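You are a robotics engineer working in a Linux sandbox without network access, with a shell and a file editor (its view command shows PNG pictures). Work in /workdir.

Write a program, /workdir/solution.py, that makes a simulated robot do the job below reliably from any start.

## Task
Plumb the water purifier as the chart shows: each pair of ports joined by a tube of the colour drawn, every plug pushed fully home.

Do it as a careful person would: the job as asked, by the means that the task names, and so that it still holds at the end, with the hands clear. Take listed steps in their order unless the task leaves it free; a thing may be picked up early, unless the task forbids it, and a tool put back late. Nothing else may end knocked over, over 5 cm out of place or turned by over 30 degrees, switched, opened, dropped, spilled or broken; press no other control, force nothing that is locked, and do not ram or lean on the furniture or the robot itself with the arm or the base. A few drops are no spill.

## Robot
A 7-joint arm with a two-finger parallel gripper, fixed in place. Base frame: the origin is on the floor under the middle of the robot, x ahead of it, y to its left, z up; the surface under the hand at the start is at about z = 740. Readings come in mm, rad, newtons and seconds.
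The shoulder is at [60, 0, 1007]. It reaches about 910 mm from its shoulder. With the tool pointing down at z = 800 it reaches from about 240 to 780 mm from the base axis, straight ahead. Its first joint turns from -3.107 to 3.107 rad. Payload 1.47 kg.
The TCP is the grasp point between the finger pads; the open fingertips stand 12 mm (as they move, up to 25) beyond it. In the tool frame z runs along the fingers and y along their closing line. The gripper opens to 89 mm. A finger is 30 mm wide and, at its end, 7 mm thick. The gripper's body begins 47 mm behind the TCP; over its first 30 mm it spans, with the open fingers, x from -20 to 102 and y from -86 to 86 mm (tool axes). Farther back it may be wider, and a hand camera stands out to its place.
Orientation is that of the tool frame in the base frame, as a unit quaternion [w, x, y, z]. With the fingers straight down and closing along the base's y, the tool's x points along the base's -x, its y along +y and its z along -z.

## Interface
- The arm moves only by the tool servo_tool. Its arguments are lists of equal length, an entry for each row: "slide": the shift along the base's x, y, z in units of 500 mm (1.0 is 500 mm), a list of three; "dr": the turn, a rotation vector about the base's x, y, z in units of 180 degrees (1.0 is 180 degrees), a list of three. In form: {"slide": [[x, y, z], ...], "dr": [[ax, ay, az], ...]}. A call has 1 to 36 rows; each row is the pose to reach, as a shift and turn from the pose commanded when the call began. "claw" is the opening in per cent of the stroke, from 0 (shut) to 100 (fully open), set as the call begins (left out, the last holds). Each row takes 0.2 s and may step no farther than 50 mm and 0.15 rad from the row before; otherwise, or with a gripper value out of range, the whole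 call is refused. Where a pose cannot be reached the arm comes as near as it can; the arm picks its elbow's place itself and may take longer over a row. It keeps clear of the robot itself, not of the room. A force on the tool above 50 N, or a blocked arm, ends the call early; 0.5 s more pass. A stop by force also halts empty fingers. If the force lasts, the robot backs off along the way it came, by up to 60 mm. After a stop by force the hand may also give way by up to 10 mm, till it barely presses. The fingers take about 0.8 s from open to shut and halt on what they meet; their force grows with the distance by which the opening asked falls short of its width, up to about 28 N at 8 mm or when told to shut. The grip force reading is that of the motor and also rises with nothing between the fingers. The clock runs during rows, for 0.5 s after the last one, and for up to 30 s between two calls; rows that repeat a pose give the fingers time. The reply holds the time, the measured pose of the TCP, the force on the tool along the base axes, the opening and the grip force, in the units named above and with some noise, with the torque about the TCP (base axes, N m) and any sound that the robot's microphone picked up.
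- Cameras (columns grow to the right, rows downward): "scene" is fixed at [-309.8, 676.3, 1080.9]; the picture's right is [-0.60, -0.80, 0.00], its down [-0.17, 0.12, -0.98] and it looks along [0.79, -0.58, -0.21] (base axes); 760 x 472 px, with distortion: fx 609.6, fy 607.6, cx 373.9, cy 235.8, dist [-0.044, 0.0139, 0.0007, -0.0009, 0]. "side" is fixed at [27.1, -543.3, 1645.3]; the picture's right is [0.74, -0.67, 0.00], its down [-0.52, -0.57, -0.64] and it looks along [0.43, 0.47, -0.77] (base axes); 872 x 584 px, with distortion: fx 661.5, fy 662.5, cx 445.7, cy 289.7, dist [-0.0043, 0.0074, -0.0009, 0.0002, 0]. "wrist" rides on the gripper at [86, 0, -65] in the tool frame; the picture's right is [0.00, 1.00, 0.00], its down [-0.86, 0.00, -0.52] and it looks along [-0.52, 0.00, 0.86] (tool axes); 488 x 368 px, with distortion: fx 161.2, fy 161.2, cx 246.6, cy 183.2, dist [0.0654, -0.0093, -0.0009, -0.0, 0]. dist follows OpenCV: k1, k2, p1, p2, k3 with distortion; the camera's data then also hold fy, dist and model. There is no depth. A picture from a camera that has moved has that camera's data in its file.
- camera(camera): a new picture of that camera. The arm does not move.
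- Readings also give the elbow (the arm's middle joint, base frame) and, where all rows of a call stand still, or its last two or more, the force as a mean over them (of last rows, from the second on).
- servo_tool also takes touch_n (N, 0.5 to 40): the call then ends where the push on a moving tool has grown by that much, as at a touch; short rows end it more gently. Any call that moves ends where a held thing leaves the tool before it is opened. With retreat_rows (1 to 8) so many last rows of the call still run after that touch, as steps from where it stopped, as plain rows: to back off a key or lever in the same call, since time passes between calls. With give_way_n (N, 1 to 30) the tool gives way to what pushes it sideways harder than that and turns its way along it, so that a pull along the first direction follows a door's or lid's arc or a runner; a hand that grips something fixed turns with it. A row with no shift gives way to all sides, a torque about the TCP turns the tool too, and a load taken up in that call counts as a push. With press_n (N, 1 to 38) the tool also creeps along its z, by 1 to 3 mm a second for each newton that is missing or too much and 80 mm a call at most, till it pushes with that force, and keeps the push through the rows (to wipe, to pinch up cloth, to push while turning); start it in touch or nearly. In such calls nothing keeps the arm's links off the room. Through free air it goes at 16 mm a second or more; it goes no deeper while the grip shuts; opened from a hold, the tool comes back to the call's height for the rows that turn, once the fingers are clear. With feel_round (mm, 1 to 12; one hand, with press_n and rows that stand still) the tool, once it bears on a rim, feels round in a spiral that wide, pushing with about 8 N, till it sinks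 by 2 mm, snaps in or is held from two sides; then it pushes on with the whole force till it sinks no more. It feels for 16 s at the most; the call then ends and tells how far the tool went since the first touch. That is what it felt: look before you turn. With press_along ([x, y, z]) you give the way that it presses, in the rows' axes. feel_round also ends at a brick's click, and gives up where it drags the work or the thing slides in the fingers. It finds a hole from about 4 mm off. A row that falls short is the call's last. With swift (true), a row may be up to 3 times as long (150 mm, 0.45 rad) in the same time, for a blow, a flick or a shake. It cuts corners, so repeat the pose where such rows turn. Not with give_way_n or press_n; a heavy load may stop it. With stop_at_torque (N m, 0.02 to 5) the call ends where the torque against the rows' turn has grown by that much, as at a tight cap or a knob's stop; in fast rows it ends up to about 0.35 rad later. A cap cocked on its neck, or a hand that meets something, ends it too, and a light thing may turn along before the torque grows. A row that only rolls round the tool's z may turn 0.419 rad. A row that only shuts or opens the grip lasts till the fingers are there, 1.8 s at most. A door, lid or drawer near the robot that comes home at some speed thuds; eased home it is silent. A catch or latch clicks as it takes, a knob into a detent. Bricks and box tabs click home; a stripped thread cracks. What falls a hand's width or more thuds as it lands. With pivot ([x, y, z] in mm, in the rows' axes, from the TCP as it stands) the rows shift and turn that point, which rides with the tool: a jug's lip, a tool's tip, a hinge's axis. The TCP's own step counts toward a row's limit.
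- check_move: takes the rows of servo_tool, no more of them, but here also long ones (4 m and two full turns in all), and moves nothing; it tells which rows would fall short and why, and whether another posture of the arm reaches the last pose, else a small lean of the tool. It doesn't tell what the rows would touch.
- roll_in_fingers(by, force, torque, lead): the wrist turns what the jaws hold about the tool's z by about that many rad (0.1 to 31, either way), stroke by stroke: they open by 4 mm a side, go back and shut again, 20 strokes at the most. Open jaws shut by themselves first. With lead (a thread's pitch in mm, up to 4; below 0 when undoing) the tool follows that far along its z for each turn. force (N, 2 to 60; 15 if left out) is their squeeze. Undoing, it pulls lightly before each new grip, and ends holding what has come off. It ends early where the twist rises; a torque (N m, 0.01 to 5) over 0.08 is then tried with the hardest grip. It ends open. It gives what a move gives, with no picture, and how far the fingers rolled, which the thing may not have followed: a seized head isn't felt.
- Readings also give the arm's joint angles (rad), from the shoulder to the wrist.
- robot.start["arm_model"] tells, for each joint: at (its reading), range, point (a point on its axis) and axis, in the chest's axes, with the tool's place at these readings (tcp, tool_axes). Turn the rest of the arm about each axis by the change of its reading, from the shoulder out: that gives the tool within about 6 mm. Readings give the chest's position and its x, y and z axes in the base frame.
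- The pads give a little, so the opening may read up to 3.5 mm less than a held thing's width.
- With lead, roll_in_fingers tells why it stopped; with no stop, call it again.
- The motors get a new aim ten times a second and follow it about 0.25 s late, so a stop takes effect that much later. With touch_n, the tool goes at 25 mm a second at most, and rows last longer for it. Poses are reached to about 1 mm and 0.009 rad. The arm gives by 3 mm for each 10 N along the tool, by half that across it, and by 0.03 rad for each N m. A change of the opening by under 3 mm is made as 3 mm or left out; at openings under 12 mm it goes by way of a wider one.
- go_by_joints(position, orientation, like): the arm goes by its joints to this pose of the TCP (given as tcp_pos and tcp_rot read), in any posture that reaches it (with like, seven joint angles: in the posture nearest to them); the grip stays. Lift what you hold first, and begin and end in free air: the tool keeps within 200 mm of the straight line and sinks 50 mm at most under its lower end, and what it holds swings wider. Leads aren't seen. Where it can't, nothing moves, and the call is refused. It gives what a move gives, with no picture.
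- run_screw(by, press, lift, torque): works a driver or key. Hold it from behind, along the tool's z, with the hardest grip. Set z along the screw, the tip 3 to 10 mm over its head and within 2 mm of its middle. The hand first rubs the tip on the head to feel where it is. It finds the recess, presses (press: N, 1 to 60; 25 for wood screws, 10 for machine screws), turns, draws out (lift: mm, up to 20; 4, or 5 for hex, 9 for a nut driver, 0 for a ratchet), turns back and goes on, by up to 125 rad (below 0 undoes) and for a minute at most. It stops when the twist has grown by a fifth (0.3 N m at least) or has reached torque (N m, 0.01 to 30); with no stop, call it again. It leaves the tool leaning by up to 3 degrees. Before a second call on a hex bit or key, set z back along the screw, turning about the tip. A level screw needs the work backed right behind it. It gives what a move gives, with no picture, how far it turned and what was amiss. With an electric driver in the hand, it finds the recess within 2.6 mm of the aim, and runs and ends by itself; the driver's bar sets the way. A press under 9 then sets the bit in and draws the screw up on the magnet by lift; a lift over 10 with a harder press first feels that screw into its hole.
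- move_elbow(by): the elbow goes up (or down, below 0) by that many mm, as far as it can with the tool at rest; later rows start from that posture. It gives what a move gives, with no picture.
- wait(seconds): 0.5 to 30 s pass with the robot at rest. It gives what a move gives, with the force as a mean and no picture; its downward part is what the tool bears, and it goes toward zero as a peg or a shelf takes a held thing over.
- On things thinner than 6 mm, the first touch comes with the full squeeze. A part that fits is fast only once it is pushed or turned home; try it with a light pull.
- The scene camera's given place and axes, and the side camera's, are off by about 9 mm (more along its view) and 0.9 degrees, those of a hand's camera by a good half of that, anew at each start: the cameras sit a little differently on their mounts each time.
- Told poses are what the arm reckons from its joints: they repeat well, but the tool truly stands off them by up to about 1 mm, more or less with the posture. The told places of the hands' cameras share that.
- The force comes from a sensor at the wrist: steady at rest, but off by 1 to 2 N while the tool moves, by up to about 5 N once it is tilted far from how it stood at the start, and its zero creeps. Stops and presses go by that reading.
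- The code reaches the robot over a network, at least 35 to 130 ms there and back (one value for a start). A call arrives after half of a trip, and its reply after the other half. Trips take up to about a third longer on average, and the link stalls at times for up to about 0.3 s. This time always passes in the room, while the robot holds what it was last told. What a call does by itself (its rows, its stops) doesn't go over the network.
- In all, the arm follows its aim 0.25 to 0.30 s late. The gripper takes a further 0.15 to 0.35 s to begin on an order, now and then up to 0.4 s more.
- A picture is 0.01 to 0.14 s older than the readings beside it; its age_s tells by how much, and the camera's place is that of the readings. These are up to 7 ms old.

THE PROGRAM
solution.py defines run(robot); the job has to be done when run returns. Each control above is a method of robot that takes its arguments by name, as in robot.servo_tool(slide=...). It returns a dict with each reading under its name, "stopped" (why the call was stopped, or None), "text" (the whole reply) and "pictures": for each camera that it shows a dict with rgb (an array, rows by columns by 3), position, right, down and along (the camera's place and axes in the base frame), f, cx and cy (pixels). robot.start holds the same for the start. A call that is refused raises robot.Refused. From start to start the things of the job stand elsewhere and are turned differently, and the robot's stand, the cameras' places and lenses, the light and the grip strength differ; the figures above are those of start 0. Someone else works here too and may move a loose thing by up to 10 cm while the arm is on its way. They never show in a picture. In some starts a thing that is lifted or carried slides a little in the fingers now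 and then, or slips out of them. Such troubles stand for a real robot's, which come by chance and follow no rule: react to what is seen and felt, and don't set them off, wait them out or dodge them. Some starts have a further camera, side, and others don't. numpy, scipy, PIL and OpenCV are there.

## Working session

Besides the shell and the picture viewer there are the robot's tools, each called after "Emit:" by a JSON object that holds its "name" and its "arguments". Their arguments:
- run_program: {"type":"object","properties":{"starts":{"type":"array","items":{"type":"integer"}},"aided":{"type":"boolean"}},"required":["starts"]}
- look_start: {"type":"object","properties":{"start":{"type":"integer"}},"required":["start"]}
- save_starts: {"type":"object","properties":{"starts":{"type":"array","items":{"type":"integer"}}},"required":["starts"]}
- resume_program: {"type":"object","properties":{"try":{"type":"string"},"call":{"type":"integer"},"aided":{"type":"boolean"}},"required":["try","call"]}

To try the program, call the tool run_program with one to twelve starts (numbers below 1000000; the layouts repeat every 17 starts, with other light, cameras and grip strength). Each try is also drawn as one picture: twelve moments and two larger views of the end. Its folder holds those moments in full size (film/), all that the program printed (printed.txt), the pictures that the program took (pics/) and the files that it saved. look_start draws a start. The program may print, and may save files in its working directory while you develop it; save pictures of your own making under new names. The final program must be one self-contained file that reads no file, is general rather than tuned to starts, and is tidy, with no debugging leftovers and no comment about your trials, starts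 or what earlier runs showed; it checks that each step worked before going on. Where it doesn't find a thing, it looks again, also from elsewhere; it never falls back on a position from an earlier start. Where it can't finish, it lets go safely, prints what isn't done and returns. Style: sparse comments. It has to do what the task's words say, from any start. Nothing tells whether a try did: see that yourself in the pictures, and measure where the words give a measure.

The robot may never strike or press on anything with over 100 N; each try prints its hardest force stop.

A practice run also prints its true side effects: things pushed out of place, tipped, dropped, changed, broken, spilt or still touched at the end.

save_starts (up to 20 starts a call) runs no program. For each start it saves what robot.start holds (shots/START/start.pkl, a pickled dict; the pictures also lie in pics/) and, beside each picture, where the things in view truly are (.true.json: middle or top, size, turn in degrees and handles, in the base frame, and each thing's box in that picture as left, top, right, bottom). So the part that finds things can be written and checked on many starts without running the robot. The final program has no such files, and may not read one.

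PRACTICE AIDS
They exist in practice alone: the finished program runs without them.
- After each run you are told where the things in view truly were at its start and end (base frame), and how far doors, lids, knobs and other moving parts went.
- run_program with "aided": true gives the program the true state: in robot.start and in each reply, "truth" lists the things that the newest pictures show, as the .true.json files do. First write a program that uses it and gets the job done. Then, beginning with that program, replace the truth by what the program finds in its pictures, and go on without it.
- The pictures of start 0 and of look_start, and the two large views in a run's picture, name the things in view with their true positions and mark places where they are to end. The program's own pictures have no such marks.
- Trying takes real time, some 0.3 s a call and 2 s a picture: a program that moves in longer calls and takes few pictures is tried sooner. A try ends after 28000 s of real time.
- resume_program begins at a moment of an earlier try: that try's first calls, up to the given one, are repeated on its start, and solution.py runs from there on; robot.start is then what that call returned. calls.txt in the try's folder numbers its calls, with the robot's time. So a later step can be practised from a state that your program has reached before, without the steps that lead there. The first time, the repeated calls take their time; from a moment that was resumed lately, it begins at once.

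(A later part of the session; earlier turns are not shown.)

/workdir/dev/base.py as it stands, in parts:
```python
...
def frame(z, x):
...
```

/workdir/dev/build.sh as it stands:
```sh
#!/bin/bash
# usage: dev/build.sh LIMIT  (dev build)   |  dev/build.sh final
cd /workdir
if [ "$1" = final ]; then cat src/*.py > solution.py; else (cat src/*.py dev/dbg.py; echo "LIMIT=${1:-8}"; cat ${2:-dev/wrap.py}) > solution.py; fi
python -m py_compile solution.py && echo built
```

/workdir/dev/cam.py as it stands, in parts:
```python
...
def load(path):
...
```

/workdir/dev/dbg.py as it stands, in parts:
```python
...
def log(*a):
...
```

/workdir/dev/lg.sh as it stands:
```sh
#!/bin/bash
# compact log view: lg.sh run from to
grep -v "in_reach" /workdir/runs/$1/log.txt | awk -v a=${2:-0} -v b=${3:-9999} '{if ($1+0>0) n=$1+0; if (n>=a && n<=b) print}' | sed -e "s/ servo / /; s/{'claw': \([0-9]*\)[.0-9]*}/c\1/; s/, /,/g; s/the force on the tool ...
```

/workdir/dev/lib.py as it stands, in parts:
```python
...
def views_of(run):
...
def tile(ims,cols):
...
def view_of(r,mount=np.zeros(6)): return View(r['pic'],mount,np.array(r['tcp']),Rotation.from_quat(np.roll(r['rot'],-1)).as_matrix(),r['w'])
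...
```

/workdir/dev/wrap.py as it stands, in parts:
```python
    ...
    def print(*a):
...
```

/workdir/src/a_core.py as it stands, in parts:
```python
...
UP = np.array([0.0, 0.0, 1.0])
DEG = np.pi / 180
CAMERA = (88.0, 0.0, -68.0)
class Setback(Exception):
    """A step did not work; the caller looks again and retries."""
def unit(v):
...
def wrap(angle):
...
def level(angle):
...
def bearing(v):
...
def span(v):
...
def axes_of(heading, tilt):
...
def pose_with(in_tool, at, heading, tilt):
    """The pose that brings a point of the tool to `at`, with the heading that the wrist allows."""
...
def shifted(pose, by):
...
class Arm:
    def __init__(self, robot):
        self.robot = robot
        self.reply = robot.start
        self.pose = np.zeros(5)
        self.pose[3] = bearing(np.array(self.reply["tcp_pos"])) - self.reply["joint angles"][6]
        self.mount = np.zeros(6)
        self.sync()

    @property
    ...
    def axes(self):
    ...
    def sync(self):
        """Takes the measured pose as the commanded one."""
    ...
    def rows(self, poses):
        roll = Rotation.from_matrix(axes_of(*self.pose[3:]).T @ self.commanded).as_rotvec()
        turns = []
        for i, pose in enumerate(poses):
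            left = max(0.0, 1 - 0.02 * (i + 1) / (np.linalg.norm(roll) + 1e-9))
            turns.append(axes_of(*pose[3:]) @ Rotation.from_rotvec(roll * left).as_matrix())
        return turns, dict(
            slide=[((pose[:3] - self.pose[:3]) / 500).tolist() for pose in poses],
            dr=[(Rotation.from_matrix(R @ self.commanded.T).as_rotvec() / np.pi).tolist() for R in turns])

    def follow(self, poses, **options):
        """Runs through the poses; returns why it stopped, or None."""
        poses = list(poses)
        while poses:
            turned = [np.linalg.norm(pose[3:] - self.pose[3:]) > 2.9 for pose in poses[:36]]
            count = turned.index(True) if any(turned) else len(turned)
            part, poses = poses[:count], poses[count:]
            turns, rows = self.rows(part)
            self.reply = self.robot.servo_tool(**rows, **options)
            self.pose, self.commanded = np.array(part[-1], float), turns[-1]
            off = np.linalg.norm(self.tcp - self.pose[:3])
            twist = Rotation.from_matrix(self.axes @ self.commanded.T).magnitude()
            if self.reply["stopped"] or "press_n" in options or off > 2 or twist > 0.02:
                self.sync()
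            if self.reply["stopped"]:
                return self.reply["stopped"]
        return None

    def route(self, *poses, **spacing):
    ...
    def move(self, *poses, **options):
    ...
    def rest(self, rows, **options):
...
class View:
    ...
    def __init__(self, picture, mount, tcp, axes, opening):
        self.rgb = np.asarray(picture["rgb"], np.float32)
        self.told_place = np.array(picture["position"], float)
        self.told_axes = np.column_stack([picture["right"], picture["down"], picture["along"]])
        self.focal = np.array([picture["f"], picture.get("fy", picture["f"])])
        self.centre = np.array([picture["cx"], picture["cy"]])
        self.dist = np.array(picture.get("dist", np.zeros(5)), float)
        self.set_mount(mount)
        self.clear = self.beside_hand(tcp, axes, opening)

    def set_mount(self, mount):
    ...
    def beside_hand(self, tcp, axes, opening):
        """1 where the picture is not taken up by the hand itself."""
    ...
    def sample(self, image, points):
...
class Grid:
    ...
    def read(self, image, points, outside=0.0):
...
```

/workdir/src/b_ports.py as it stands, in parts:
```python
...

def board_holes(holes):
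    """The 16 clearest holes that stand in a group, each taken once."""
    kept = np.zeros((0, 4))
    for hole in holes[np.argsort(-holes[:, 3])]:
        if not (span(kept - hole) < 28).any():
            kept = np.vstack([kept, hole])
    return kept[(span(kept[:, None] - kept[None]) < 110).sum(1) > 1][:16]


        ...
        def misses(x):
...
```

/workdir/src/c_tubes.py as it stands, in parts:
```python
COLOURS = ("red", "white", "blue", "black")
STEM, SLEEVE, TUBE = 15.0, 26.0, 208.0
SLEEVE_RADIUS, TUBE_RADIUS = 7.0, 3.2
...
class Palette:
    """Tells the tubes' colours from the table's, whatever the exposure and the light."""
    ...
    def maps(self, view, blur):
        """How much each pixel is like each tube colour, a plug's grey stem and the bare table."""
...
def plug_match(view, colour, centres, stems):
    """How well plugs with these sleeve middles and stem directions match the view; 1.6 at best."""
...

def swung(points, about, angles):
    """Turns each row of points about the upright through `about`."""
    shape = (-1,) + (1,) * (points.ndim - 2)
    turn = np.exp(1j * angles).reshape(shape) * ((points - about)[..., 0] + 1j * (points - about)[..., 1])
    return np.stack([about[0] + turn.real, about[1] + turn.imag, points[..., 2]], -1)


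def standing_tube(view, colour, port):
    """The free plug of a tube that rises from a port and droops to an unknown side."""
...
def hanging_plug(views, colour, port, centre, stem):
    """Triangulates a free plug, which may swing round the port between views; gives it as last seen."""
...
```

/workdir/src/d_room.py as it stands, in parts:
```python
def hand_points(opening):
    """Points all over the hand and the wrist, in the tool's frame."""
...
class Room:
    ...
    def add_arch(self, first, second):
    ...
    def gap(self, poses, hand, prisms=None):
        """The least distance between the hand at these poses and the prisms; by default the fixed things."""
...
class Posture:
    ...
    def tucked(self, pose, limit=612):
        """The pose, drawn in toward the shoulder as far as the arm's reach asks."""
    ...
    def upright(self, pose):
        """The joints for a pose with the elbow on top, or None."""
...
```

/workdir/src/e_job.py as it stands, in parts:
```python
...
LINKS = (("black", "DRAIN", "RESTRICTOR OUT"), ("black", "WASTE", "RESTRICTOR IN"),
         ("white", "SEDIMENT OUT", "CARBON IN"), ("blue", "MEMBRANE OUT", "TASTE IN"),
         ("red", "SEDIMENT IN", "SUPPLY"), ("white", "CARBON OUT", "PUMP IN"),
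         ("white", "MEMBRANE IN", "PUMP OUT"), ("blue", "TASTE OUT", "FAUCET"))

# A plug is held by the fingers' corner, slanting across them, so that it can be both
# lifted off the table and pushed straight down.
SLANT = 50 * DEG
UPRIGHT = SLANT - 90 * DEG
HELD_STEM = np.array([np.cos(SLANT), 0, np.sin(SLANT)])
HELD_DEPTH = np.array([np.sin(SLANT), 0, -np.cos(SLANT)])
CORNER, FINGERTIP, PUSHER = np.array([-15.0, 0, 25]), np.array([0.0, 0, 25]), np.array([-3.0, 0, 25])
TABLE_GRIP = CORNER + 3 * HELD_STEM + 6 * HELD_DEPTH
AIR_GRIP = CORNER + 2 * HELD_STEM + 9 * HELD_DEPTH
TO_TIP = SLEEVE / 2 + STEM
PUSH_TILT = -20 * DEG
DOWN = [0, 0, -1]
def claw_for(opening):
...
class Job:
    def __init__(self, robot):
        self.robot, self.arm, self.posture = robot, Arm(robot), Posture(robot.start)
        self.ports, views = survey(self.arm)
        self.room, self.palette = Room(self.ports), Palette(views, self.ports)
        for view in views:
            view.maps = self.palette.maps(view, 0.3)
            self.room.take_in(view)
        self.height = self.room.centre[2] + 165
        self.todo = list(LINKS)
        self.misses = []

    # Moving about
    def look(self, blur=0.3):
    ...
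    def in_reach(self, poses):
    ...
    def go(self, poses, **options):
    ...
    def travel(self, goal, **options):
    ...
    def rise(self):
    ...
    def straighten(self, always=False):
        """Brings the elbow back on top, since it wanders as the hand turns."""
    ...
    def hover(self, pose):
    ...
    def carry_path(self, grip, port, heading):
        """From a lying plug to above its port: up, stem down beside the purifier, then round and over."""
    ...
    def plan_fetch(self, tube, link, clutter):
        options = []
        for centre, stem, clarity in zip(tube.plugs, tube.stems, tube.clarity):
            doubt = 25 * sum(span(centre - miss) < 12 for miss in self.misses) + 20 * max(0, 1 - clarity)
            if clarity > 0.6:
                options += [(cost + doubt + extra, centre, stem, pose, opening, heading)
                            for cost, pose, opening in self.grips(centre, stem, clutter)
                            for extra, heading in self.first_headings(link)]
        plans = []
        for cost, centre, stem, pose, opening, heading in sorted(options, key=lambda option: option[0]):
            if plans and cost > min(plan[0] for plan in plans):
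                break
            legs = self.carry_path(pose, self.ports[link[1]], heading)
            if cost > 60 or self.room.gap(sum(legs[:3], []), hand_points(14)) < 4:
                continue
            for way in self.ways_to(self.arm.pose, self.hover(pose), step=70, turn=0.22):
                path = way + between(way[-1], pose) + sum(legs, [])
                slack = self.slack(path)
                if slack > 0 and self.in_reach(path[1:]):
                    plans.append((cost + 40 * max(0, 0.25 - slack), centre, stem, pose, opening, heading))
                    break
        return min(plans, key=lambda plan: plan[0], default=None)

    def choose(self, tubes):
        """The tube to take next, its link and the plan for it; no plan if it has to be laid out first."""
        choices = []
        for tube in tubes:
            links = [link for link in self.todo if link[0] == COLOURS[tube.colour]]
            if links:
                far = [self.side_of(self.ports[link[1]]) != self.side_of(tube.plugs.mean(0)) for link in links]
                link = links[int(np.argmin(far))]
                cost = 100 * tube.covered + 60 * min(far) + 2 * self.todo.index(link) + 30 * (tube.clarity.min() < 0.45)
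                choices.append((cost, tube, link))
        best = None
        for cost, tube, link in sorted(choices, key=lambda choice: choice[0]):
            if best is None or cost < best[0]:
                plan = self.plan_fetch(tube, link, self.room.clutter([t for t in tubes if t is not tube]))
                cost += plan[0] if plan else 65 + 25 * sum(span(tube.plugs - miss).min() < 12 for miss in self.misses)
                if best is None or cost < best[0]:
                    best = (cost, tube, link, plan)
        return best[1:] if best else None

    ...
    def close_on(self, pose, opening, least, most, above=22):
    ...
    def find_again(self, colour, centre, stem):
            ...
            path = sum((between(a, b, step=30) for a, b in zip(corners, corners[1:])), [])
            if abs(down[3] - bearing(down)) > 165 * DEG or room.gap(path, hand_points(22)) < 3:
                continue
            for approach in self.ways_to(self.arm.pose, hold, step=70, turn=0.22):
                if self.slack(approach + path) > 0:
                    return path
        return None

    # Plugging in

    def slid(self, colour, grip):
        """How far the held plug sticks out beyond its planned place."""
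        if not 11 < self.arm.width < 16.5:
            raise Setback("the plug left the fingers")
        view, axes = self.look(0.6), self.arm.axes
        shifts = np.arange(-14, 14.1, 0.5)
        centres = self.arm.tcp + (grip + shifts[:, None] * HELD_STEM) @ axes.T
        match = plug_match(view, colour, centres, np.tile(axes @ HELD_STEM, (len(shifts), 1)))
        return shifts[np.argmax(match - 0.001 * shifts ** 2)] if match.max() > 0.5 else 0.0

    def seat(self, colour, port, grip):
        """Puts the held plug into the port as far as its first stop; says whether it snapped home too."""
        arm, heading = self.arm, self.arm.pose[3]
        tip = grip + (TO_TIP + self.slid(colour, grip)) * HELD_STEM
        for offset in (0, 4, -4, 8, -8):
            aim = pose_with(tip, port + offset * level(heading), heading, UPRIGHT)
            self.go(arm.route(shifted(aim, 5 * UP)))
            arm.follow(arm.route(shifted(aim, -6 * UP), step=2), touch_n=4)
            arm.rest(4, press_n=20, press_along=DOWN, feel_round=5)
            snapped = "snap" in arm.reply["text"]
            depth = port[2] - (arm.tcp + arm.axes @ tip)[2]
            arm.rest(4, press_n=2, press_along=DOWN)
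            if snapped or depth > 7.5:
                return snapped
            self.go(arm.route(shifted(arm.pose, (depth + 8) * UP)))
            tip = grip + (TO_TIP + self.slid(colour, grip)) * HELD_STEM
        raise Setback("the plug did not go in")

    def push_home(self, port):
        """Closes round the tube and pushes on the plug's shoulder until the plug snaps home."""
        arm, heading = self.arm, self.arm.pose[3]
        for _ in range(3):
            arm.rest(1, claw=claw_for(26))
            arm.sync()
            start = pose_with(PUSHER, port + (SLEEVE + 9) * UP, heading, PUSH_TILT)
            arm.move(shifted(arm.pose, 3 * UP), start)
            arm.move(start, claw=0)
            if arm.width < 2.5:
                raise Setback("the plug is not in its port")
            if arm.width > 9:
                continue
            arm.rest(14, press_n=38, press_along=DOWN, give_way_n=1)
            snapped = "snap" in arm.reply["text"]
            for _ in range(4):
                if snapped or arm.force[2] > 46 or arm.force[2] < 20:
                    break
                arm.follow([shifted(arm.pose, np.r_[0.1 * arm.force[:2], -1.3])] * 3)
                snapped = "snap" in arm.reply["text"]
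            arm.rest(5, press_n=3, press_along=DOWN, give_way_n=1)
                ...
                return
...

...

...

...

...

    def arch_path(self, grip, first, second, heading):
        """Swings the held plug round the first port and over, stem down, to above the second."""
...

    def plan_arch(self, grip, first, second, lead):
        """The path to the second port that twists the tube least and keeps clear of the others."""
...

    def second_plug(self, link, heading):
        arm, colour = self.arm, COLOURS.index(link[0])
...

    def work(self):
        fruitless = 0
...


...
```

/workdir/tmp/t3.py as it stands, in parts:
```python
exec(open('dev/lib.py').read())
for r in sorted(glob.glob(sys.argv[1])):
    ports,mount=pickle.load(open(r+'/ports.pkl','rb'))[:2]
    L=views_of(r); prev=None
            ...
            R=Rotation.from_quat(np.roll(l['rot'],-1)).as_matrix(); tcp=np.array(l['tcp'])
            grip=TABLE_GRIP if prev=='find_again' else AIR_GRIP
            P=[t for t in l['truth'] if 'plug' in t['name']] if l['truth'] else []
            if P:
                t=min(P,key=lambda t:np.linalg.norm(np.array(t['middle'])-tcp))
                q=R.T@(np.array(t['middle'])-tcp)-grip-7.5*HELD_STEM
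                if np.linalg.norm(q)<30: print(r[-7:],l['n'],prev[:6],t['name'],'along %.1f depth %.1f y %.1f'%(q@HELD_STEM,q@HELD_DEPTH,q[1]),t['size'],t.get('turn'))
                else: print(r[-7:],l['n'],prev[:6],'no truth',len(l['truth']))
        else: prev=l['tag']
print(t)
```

View /workdir/tmp/a.png

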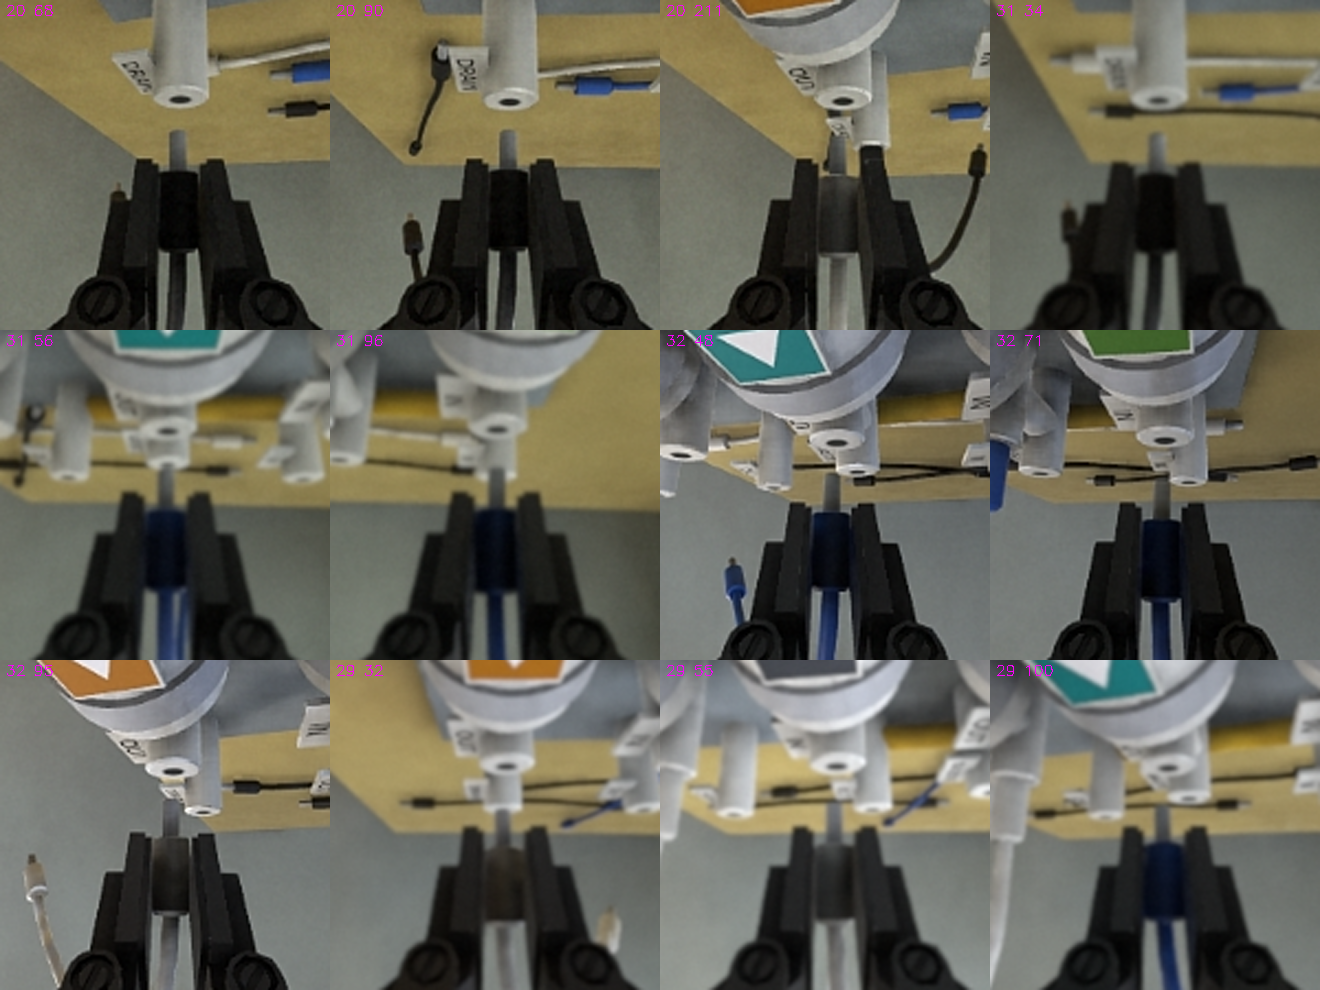

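```bash
cd /workdir && sed -i "s/t\['middle'\]/t['centre']/g; s/,t\['size'\],t.get('turn'))/,'tilt',t['tilt'])/; s/^print(t)//" tmp/t3.py && python tmp/t3.py 'runs/017_*'; W=250 dev/lg.sh 017_start31 61 73;  W=250 dev/lg.sh 017_start31 101 112; grep -n "^64 " -A0 runs/017_start31/log.txt | cut -c150-; tail -5 runs/017_start31/calls.txt | cut -c1-300
```

```text
start20 68 find_a no truth 16
start20 90 find_a no truth 16
start20 211 find_a white tube plug along 0.2 depth -0.4 y 0.2 tilt 1
start20 245 second white tube plug along 0.7 depth -0.9 y -0.5 tilt 2
start29 32 find_a white tube plug along -2.2 depth -1.3 y -0.2 tilt 2
start29 55 second white tube plug along -0.7 depth -1.3 y 0.1 tilt 4
start29 100 find_a blue tube plug along -1.7 depth 0.4 y -0.2 tilt 4
start31 34 find_a no truth 16
start31 56 find_a blue tube plug along -1.9 depth -0.3 y 0.1 tilt 1
start31 96 second blue tube plug along -0.5 depth 0.3 y 0.3 tilt 2
start31 118 find_a no truth 16
start31 141 second no truth 16
start32 48 find_a blue tube plug along 2.5 depth -0.6 y -0.4 tilt 1
start32 71 second blue tube plug along 0.0 depth 0.1 y -0.2 tilt 1
start32 95 find_a white tube plug along 3.1 depth -1.3 y 0.1 tilt 1
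start32 119 second white tube plug along -1.3 depth 1.6 y -0.3 tilt 2
61 push_home 1 c29 t 108.4 [558.5,-46.0,833.6] F [0.2,-0.6,0.3] w 25.5 q [-0.27,0.46,0.53,2.01,-1.09,1.24,-0.71]
62 push_home 5  t 110.0 [558.6,-55.2,863.7] F [0.0,0.0,0.2] w 25.5 q [-0.57,0.29,0.62,2.07,-0.65,0.94,-1.16]
63 push_home 1 c0 t 111.4 [558.3,-56.0,863.9] F [0.4,-0.3,0.2] w 4.8 q [-0.57,0.29,0.62,2.07,-0.65,0.94,-1.16]
64 push_home 14 {press_n: 38,give_way_n: 1} t 113.5 [560.6,-54.9,860.8] F [-3.3,-0.9,4.5] w 4.8 q [-0.53,0.3,0.6,2.06,-0.7,0.96,-1.12] stopped in row 8: the force on the tool passed its limit at 50 N (the readings are from after the stop); the c
65 push_home 5 {press_n: 3,give_way_n: 1} t 115.1 [560.1,-55.4,861.1] F [-0.9,-0.3,3.0] w 4.8 q [-0.54,0.3,0.6,2.06,-0.69,0.96,-1.12]
66 push_home 1 c29 t 116.3 [560.2,-55.3,860.3] F [-0.1,-0.2,0.2] w 25.9 q [-0.54,0.3,0.6,2.06,-0.69,0.96,-1.12]
67 push_home 2  t 117.4 [558.4,-55.9,864.1] F [-0.2,-0.1,0.0] w 25.9 q [-0.56,0.29,0.61,2.07,-0.65,0.95,-1.17]
68 push_home 1 c0 t 118.6 [558.3,-56.1,864.2] F [0.5,-0.3,0.1] w 4.8 q [-0.56,0.28,0.61,2.07,-0.65,0.94,-1.17]
69 push_home 14 {press_n: 38,give_way_n: 1} t 121.5 [559.5,-54.5,858.0] F [-0.8,-0.4,4.5] w 4.8 q [-0.51,0.3,0.58,2.06,-0.72,0.96,-1.09] heard: snap stopped in row 10: the force on the tool passed its limit at 50 N (the readings are from after the st
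70 push_home 5 {press_n: 3,give_way_n: 1} t 123.3 [558.7,-54.4,858.4] F [0.5,-0.8,3.6] w 4.8 q [-0.52,0.3,0.59,2.06,-0.71,0.96,-1.1]
71 let_go 1 c33 t 124.6 [558.3,-54.5,856.6] F [0.0,-0.3,0.2] w 30.0 q [-0.51,0.31,0.58,2.06,-0.7,0.96,-1.1]
72 let_go 1  t 125.4 [557.2,-23.1,878.2] F [0.0,-0.5,-0.1] w 30.0 q [-0.47,0.28,0.62,2.04,-0.65,1.03,-1.09]
73 go 7 c100 t 128.2 [569.5,-247.6,1034.7] F [0.2,0.0,0.1] w 88.8 q [-0.87,0.43,0.48,1.32,-0.04,1.52,-2.05]
101 push_home 1 c29 t 173.4 [626.5,-46.0,833.2] F [0.1,-0.6,0.4] w 25.5 q [-0.48,0.69,0.79,1.8,-1.26,1.32,-0.84]
102 push_home 4  t 174.8 [626.9,-50.7,864.9] F [-0.4,0.0,0.3] w 25.5 q [-0.74,0.63,0.94,1.78,-0.95,1.17,-1.13]
103 push_home 1 c0 t 176.2 [627.1,-51.7,864.0] F [0.4,-0.2,0.2] w 4.8 q [-0.74,0.63,0.94,1.78,-0.95,1.17,-1.13]
104 push_home 14 {press_n: 38,give_way_n: 1} t 178.6 [628.9,-51.2,858.0] F [-1.7,-0.9,5.8] w 4.8 q [-0.71,0.63,0.91,1.78,-0.98,1.15,-1.09] heard: snap stopped in row 8: the force on the tool passed its limit at 50 N (the readings are from after the s
105 push_home 5 {press_n: 3,give_way_n: 1} t 180.2 [627.8,-51.1,858.7] F [0.4,-1.1,2.9] w 4.8 q [-0.71,0.63,0.91,1.78,-0.97,1.16,-1.1]
106 let_go 1 c33 t 181.5 [627.7,-51.0,857.1] F [0.0,-0.4,0.2] w 30.0 q [-0.71,0.64,0.91,1.78,-0.97,1.16,-1.11]
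107 let_go 1  t 182.4 [622.5,-18.8,879.7] F [-0.2,-0.2,0.3] w 30.0 q [-0.68,0.59,0.94,1.78,-0.92,1.2,-1.08]
108 go 15 c100 t 186.1 [562.8,-194.8,974.0] F [-0.1,-0.2,0.1] w 88.8 q [-0.89,0.17,0.59,1.88,-0.24,1.02,0.89]
109 go 3 c100 t 187.3 [554.4,-221.8,974.2] F [-0.1,-0.2,0.1] w 88.8 q [-0.82,0.19,0.52,1.85,-0.36,1.06,1.36]
110 view_side pic
PLUMB (black,DRAIN,RESTRICTOR OUT) cost 0.0 [ 634. -336.  747.] cpu 12
112 go 12 c33 t 192.6 [579.2,-333.7,818.7] F [0.0,-1.0,0.1] w 29.6 q [-1.6,0.88,0.97,2.19,-0.1,-0.2,-0.92]
6, -1.12] stopped in row 8: the force on the tool passed its limit at 50 N (the readings are from after the stop); the c
149 263.8 s servo_tool
150 265.4 s servo_tool
151 267.6 s servo_tool
152 268.4 s servo_tool
153 269.6 s servo_tool
```

```bash
cd /workdir && cat > tmp/t4.py <<'E'
exec(open('dev/lib.py').read())
def held_shift(view, tcp, axes, grip):
    u=np.arange(-36,36.1,0.5)
    rim=np.sqrt(SLEEVE_RADIUS**2-4.8**2)
    pts=np.array([[grip+a*HELD_STEM+rim*HELD_DEPTH+[0,v,0] for a in u] for v in (-5.3,-4.5,4.5,5.3)])
    tone=np.log(view.sample(view.rgb,tcp+pts@axes.T)+12)
    edge=np.linalg.norm(ndimage.gaussian_filter1d(tone,1.2,axis=1,order=1),axis=-1).mean(0)
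    shifts=np.arange(-14,14.1,.5)
    f=lambda x:np.interp(x,u,edge)
    score=np.sqrt(f(shifts-13)*f(shifts+13))+.3*(f(shifts-13)+f(shifts+13))-np.mean([f(shifts+d) for d in np.arange(-10,10.1,1)],0)
    k=np.argmax(score-0.0001*shifts**2)
    return shifts[k],score[k]
for r in sorted(glob.glob(sys.argv[1])):
    ports,mount=pickle.load(open(r+'/ports.pkl','rb'))[:2]
    L=views_of(r); prev=None
    pal=Palette([view_of(l,mount) for l in L if l['tag']=='survey'],ports)
    for l in L:
        if l['tag']=='slid':
            R=Rotation.from_quat(np.roll(l['rot'],-1)).as_matrix(); tcp=np.array(l['tcp'])
            grip=TABLE_GRIP if prev=='find_again' else AIR_GRIP
            P=[t for t in l['truth'] if 'plug' in t['name']] if l['truth'] else []
            t=min(P,key=lambda t:np.linalg.norm(np.array(t['centre'])-tcp))
            q=R.T@(np.array(t['centre'])-tcp)-grip-7.5*HELD_STEM
            col=COLOURS.index(t['name'].split()[0]) if np.linalg.norm(q)<30 else 3
            v=view_of(l,mount); v.maps=pal.maps(v,0.6)
            shifts = np.arange(-14, 14.1, 0.5)
            centres = tcp + (grip + shifts[:, None] * HELD_STEM) @ R.T
            match = plug_match(v, col, centres, np.tile(R @ HELD_STEM, (len(shifts), 1)))
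            print(r[-7:],l['n'],COLOURS[col],'true %.1f'%(q@HELD_STEM if col<3 else np.nan),'old %.1f (%.2f)'%(shifts[np.argmax(match - 0.001 * shifts ** 2)],match.max()),'new %.1f (%.2f)'%held_shift(v,tcp,R,grip))
        else: prev=l['tag']
E
python tmp/t4.py 'runs/017_*'
```

```text
start20 68 black true nan old 2.5 (1.03) new 1.0 (0.75)
start20 90 black true nan old 1.0 (1.02) new 1.5 (0.86)
start20 211 white true 0.2 old -6.0 (0.40) new 1.5 (0.45)
start20 245 white true 0.7 old 2.5 (0.29) new 0.0 (0.34)
start29 32 white true -2.2 old -4.5 (0.24) new -0.5 (0.17)
start29 55 white true -0.7 old -3.0 (0.29) new 1.5 (0.15)
start29 100 blue true -1.7 old -1.5 (0.82) new -1.0 (0.37)
start31 34 black true nan old 1.0 (1.10) new 1.0 (0.46)
start31 56 blue true -1.9 old -1.0 (0.87) new 0.0 (0.42)
start31 96 blue true -0.5 old -0.5 (0.66) new 0.0 (0.64)
start31 118 black true nan old 1.5 (1.12) new 0.5 (0.44)
start31 141 black true nan old 1.5 (1.15) new 2.5 (0.60)
start32 48 blue true 2.5 old 1.0 (0.72) new 1.0 (0.54)
start32 71 blue true 0.0 old -2.0 (0.76) new -1.5 (0.59)
start32 95 white true 3.1 old 6.0 (0.24) new 2.5 (0.23)
start32 119 white true -1.3 old 6.0 (0.19) new -2.5 (0.59)
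```

```bash
cd /workdir && python - <<'E'
s=open('src/a_core.py').read()
s=s.replace('''        self.mount = np.zeros(6)
        self.sync()
''','''        self.mount, self.snaps = np.zeros(6), 0
        self.sync()
''')
s=s.replace('''        return turns, dict(
            slide=[((pose[:3] - self.pose[:3]) / 500).tolist() for pose in poses],
            dr=[(Rotation.from_matrix(R @ self.commanded.T).as_rotvec() / np.pi).tolist() for R in turns])
''','''        halves = [np.zeros(3)]
        for R in turns:
            short = Rotation.from_matrix(R @ self.commanded.T).as_rotvec() / np.pi
            halves.append(min(short, short - 2 * unit(short + 1e-12), key=lambda v: np.linalg.norm(v - halves[-1])))
        return turns, dict(slide=[((pose[:3] - self.pose[:3]) / 500).tolist() for pose in poses],
                           dr=[v.tolist() for v in halves[1:]])
''')
s=s.replace('''            self.pose, self.commanded = np.array(part[-1], float), turns[-1]
''','''            self.snaps += "snap" in self.reply["text"]
            self.pose, self.commanded = np.array(part[-1], float), turns[-1]
''')
s=s.replace('''        self.clear = self.beside_hand(tcp, axes, opening)
''','''        self.tcp, self.tool = tcp, axes
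        self.clear = self.beside_hand(tcp, axes, opening)
''')
open('src/a_core.py','w').write(s)

s=open('src/b_ports.py').read()
s=s.replace('''def board_holes(holes):''','''def hole_beside(view, port, sideways):
    """Where a port's hole shows in a view from the side, and how clearly."""
    steps = np.arange(-4, 4.1, 0.25)
    spots = (port + steps[:, None, None] * sideways + steps[:, None] * UP).reshape(-1, 3)
    round_ = level(np.arange(12) * 30 * DEG)
    core, ring = (view.sample(view.rgb, spots[:, None] + radius * round_).min(-1) for radius in (2, 7.2))
    score = (ring.mean(1) - core.mean(1) - 0.5 * ring.std(1)) / (ring.mean(1) + 20)
    best = score > score.max() - 0.02
    return spots[best].mean(0), score.max()


def board_holes(holes):''')
open('src/b_ports.py','w').write(s)

s=open('src/c_tubes.py').read()
s=s.replace('''def swung(points''','''def held_plug(view, centre, stem):
    """Where the sleeve's middle shows between the fingers; both arguments and the result are in the tool's frame."""
    def tones(along, beside):
        points = centre + along[..., None] * stem + beside[..., None] * np.array([0, 1, 0])
        return np.log(view.sample(view.rgb, view.tcp + (points + 5 * np.cross([0, 1, 0], stem)) @ view.tool.T) + 12)

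    middles, (along, beside) = np.arange(-3, 3.1, 0.2), np.mgrid[-10:12:2.0, 1:18:0.5]
    middle = min(middles, key=lambda y: np.abs(tones(along, y + beside) - tones(along, y - beside)).mean())
    along, shifts = np.arange(-36, 36.1, 0.5), np.arange(-18, 18.1, 0.5)
    slopes = ndimage.gaussian_filter1d(tones(along, middle + np.array([[-5.3], [-4.5], [4.5], [5.3]])), 1.2, 1, order=1)
    edges = np.interp(shifts + np.arange(-13, 14)[:, None], along, np.linalg.norm(slopes, axis=-1).mean(0))
    score = np.sqrt(edges[0] * edges[-1]) + 0.3 * (edges[0] + edges[-1]) - edges[3:-3].mean(0) - 1e-4 * shifts ** 2
    return centre + shifts[np.argmax(score)] * stem + [0, middle, 0]


def swung(points''')
open('src/c_tubes.py','w').write(s)
E
cat > tmp/t4.py <<'E'
exec(open('dev/lib.py').read())
for r in sorted(glob.glob(sys.argv[1])):
    ports,mount=pickle.load(open(r+'/ports.pkl','rb'))[:2]
    L=views_of(r); prev=None
    for l in L:
        if l['tag'] in('slid','sight'):
            R=Rotation.from_quat(np.roll(l['rot'],-1)).as_matrix(); tcp=np.array(l['tcp'])
            grip=TABLE_GRIP if prev=='find_again' else AIR_GRIP
            P=[t for t in l['truth'] if 'plug' in t['name']] if l['truth'] else []
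            t=min(P,key=lambda t:np.linalg.norm(np.array(t['centre'])-tcp))
            q=R.T@(np.array(t['centre'])-tcp)-grip-7.5*HELD_STEM
            col=COLOURS.index(t['name'].split()[0]) if np.linalg.norm(q)<30 else 3
            v=view_of(l,mount); h=held_plug(v,grip,HELD_STEM)-grip
            name=min(ports,key=lambda n:span(ports[n]-tcp-R@grip)); p,sc=hole_beside(v,ports[name],R[:,1]); d=p-ports[name]
            print(r[-7:],l['n'],COLOURS[col],name,'true %.1f'%(q@HELD_STEM if col<3 else np.nan),'seen %.1f y %.1f | hole down %.1f y %.1f (%.2f)'%(h@HELD_STEM,h[1],-d[2],d@R[:,1],sc))
        else: prev=l['tag']
E
python -c "
import numpy as np
S=50*np.pi/180; print(np.cross([0,1,0],[np.cos(S),0,np.sin(S)]))"; python tmp/t4.py 'runs/017_*'
```

```text
[ 0.76604444  0.         -0.64278761]
start20 68 black DRAIN true nan seen 1.0 y -0.4 | hole down 0.6 y 0.1 (0.65)
start20 90 black DRAIN true nan seen 1.5 y -0.4 | hole down 0.4 y 0.1 (0.67)
start20 211 white SEDIMENT OUT true 0.2 seen 1.5 y -0.2 | hole down 0.4 y 0.3 (0.68)
start20 245 white CARBON IN true 0.7 seen -0.5 y -0.6 | hole down 0.1 y 0.2 (0.66)
start29 32 white SEDIMENT OUT true -2.2 seen -0.5 y -1.8 | hole down 0.4 y -0.3 (0.40)
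start29 55 white CARBON IN true -0.7 seen -0.5 y -1.4 | hole down 0.3 y -0.0 (0.40)
start29 100 blue MEMBRANE OUT true -1.7 seen -1.5 y -1.2 | hole down 0.2 y -0.0 (0.40)
start31 34 black DRAIN true nan seen 1.0 y -1.4 | hole down 0.7 y -0.3 (0.38)
start31 56 blue MEMBRANE OUT true -1.9 seen 0.0 y -0.6 | hole down 0.3 y 0.0 (0.41)
start31 96 blue TASTE IN true -0.5 seen 0.0 y -0.8 | hole down 0.4 y -0.1 (0.41)
start31 118 black DRAIN true nan seen 0.5 y -1.0 | hole down 0.6 y -0.6 (0.37)
start31 141 black RESTRICTOR OUT true nan seen 2.5 y -0.4 | hole down 0.2 y -0.2 (0.37)
start32 48 blue MEMBRANE OUT true 2.5 seen 1.0 y -1.0 | hole down -0.0 y 0.2 (0.62)
start32 71 blue TASTE IN true 0.0 seen -1.0 y -1.2 | hole down 0.2 y -0.2 (0.63)
start32 95 white SEDIMENT OUT true 3.1 seen 2.5 y -1.2 | hole down 0.5 y -0.4 (0.65)
start32 119 white CARBON IN true -1.3 seen -2.5 y -1.2 | hole down 0.1 y 0.3 (0.64)
```

```bash
cd /workdir && python - <<'E'
s=open('src/e_job.py').read()
head=s[:s.index("    # Plugging in")]
head=head.replace('''                if slack > 0 and self.in_reach(path[1:]):
''','''                if slack > 0:
''')
head=head.replace('''        self.todo = list(LINKS)
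        self.misses = []
''','''        self.todo, self.begun = list(LINKS), {}
        self.plugged, self.home = {}, set()
        self.misses = []
''')
head=head.replace('''                cost = 100 * tube.covered + 60 * min(far) + 2 * self.todo.index(link) + 30 * (tube.clarity.min() < 0.45)
''','''                cost = 100 * tube.covered + 60 * min(far) + 2 * self.todo.index(link) + 30 * (tube.clarity.min() < 0.45)
                cost += 20 * (BETTER_AFTER.get(link[1]) in [other[1] for other in self.todo])
''')
head=head.replace('''
# A plug is held by''','''# The first port of each pair is hard to reach once the tube from the second stands.
BETTER_AFTER = {"SEDIMENT OUT": "DRAIN", "MEMBRANE OUT": "WASTE"}

# A plug is held by''')
tail='''    # Plugging in

    def sight(self, port, grip):
        """The held plug's tip in the tool's frame and the port's hole, as one picture shows them."""
        if not 11 < self.arm.width < 16.5:
            raise Setback("the plug left the fingers")
        view = self.arm.look()
        hole, clarity = hole_beside(view, port, view.tool[:, 1])
        return held_plug(view, grip, HELD_STEM) + TO_TIP * HELD_STEM, hole if clarity > 0.15 else port

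    def seat(self, name, grip):
        """Feels for the port's mouth with the held plug and presses it in until it holds against a tug."""
        arm, heading, snaps = self.arm, self.arm.pose[3], self.arm.snaps
        tip, hole = self.sight(self.ports[name], grip)
        for ahead in (0, 3, -3, 6, -6, 9, -9):
            aim = pose_with(tip, hole + ahead * level(heading), heading, UPRIGHT)
            aim[3] = heading
            self.go(arm.route(shifted(aim, 4 * UP)))
            free = arm.force
            arm.follow(arm.route(shifted(aim, -6 * UP), step=2), touch_n=4)
            if hole[2] - (arm.tcp + arm.axes @ tip)[2] > 2:
                arm.rest(8, press_n=20, press_along=DOWN, give_way_n=2)
                arm.rest(4, press_n=1.5, press_along=DOWN, give_way_n=2)
                arm.follow([shifted(arm.pose, 2.5 * UP)] * 2)
                if arm.snaps > snaps or (arm.force - free)[2] < -1.5:
                    self.plugged[name] = heading
                    self.home |= {name} if arm.snaps > snaps else set()
                    return
                self.go(arm.route(shifted(aim, 12 * UP)))
                tip, hole = self.sight(self.ports[name], grip)
            else:
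                self.go(arm.route(shifted(arm.pose, 4 * UP)))
        raise Setback("the plug did not go in")

    def push_home(self, name):
        """Closes round the tube and pushes on the plug's shoulder until the plug snaps home."""
        arm, port, snaps = self.arm, self.ports[name], self.arm.snaps
        start = pose_with(PUSHER, port + (SLEEVE + 9) * UP, self.arm.pose[3], PUSH_TILT)
        start[3] = arm.pose[3]
        for attempt in range(3):
            arm.rest(1, claw=claw_for(26))
            arm.sync()
            arm.move(shifted(arm.pose, 3 * UP), shifted(start, 2 * attempt * UP))
            arm.rest(1, claw=0)
            if arm.width < 2.5:
                del self.plugged[name]
                raise Setback("the plug is not in its port")
            if arm.width > 9:
                continue
            for force, rows in ((22, 7), (31, 4), (38, 6)):
                if arm.snaps == snaps:
                    arm.rest(rows, press_n=force, press_along=DOWN, give_way_n=1)
            for _ in range(5):
                if arm.snaps == snaps and 25 < arm.force[2] < 47:
                    arm.follow([shifted(arm.pose, np.r_[0.1 * arm.force[:2], -1.3])] * 2)
            arm.rest(5, press_n=3, press_along=DOWN, give_way_n=1)
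            if arm.snaps > snaps:
                self.home.add(name)
                return

    def finish_plug(self, name):
        arm = self.arm
        if name not in self.home:
            self.push_home(name)
        arm.rest(1, claw=claw_for(30))
        arm.sync()
        arm.move(shifted(arm.pose, 22 * UP + 32 * level(arm.pose[3])))

    def first_plug(self, tube, link, plan):
        _, centre, stem, pose, opening, heading = plan
        self.misses.append(centre)
        self.travel(self.hover(pose), claw=claw_for(opening))
        found, way = self.find_again(tube.colour, centre, stem)
        grip = pose_with(TABLE_GRIP, found, pose[3] + wrap(bearing(way) - bearing(stem)), SLANT)
        grip[3] = pose[3] + wrap(grip[3] - pose[3])
        path = sum(self.carry_path(grip, self.ports[link[1]], heading), [])
        if not self.in_reach([grip] + path):
            raise Setback("the arm cannot follow the way to the port")
        self.close_on(grip, opening, 11, 16.5)
        try:
            self.go(path)
            self.seat(link[1], TABLE_GRIP)
        except Setback:
            self.back_along([shifted(grip, 6 * UP)] + path)
            raise
        self.misses.pop()
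        self.finish_plug(link[1])

    def back_along(self, path):
        """Takes a plug that is still in the fingers back to where it came from."""
        if self.arm.width > 2.5:
            nearest = np.argmin(np.linalg.norm((np.array(path) - self.arm.pose) * [1, 1, 1, 200, 200], axis=1))
            self.arm.move(*path[nearest::-1])

    # The second plug

    def find_free_end(self, colour, name):
        port, outward = self.ports[name], self.plugged[name] + np.pi
        for turn, beyond in ((0, 100), (180, 100), (90, 60), (-90, 60)):
            heading = outward + turn * DEG
            pose = self.posture.tucked(pose_with(CAMERA, port + beyond * level(heading) + 310 * UP, heading, 16 * DEG))
            if self.posture.upright(pose) is not None:
                self.travel(pose, claw=100)
                self.straighten(always=True)
                centre, stem, value = standing_tube(self.look(), colour, port)
                if value > 1.3:
                    return centre, stem
        raise Setback("the tube's free end was not found")

'''
tail+=s[s.index("    def arch_path("):s.index("    def second_plug(")]
tail+='''    def second_plug(self, link):
        arm, colour = self.arm, COLOURS.index(link[0])
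        first, second = self.ports[link[1]], self.ports[link[2]]
        centre, stem = self.find_free_end(colour, link[1])
        views = []
        for ahead, above, tilt in ((-80, 195, 48), (25, 172, 28)):
            pose = pose_with(CAMERA, centre + ahead * level(bearing(stem)) + above * UP, bearing(stem), tilt * DEG)
            if views:
                pose[3] = arm.pose[3] + wrap(pose[3] - arm.pose[3])
                self.go(arm.route(pose))
            else:
                self.travel(pose)
                self.straighten()
            views.append(self.look(0.8))
            centre, stem, clarity = hanging_plug(views, colour, first, centre, stem)
            if clarity < 0.6:
                raise Setback("the free plug was not seen clearly")
        grip = pose_with(AIR_GRIP, centre, bearing(stem), SLANT + np.arcsin(stem[2]))
        grip[3] = arm.pose[3] + wrap(grip[3] - arm.pose[3])
        lead = arm.route(shifted(grip, 25 * axes_of(*grip[3:]) @ HELD_DEPTH), grip, step=25)
        if self.room.gap([grip], hand_points(60)) < 4:
            raise Setback("the free plug hangs too near to something")
        path = self.plan_arch(grip, first, second, lead)
        self.go(lead, claw=claw_for(60))
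        arm.rest(1, claw=0)
        if not 11 < arm.width < 16.5:
            raise Setback(f"the fingers closed to {arm.width:.0f} mm")
        try:
            self.go(path)
            self.seat(link[2], AIR_GRIP)
        except Setback:
            self.back_along([grip] + path)
            raise
        self.finish_plug(link[2])

    # The whole job

    def recover(self, setback):
        print("retrying:", setback)
        self.arm.sync()
        self.arm.rest(1, claw=claw_for(max(32, self.arm.width)))
        self.arm.move(shifted(self.arm.pose, 25 * axes_of(*self.arm.pose[3:]) @ HELD_DEPTH))
        self.rise()

    def plumb(self, tube, link, plan):
        self.first_plug(tube, link, plan)
        self.todo.remove(link)
        for _ in range(4):
            try:
                self.second_plug(link)
                self.room.add_arch(self.ports[link[1]], self.ports[link[2]])
                return
            except Setback as setback:
                self.recover(setback)

'''
tail+=s[s.index("    def work(self):"):]
open('src/e_job.py','w').write(head+tail)
E
cat >> dev/dbg.py <<'E'

def _traced(f):
    def g(*a, **k):
        o = f(*a, **k); log('   ', f.__name__, *[np.round(x, 2).tolist() for x in (o if isinstance(o, tuple) else [o])]); return o
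    return g
for _n in ('standing_tube', 'hanging_plug', 'held_plug', 'hole_beside', 'lying_plug'): globals()[_n] = _traced(globals()[_n])
E
dev/build.sh 8
```

```text
built
```

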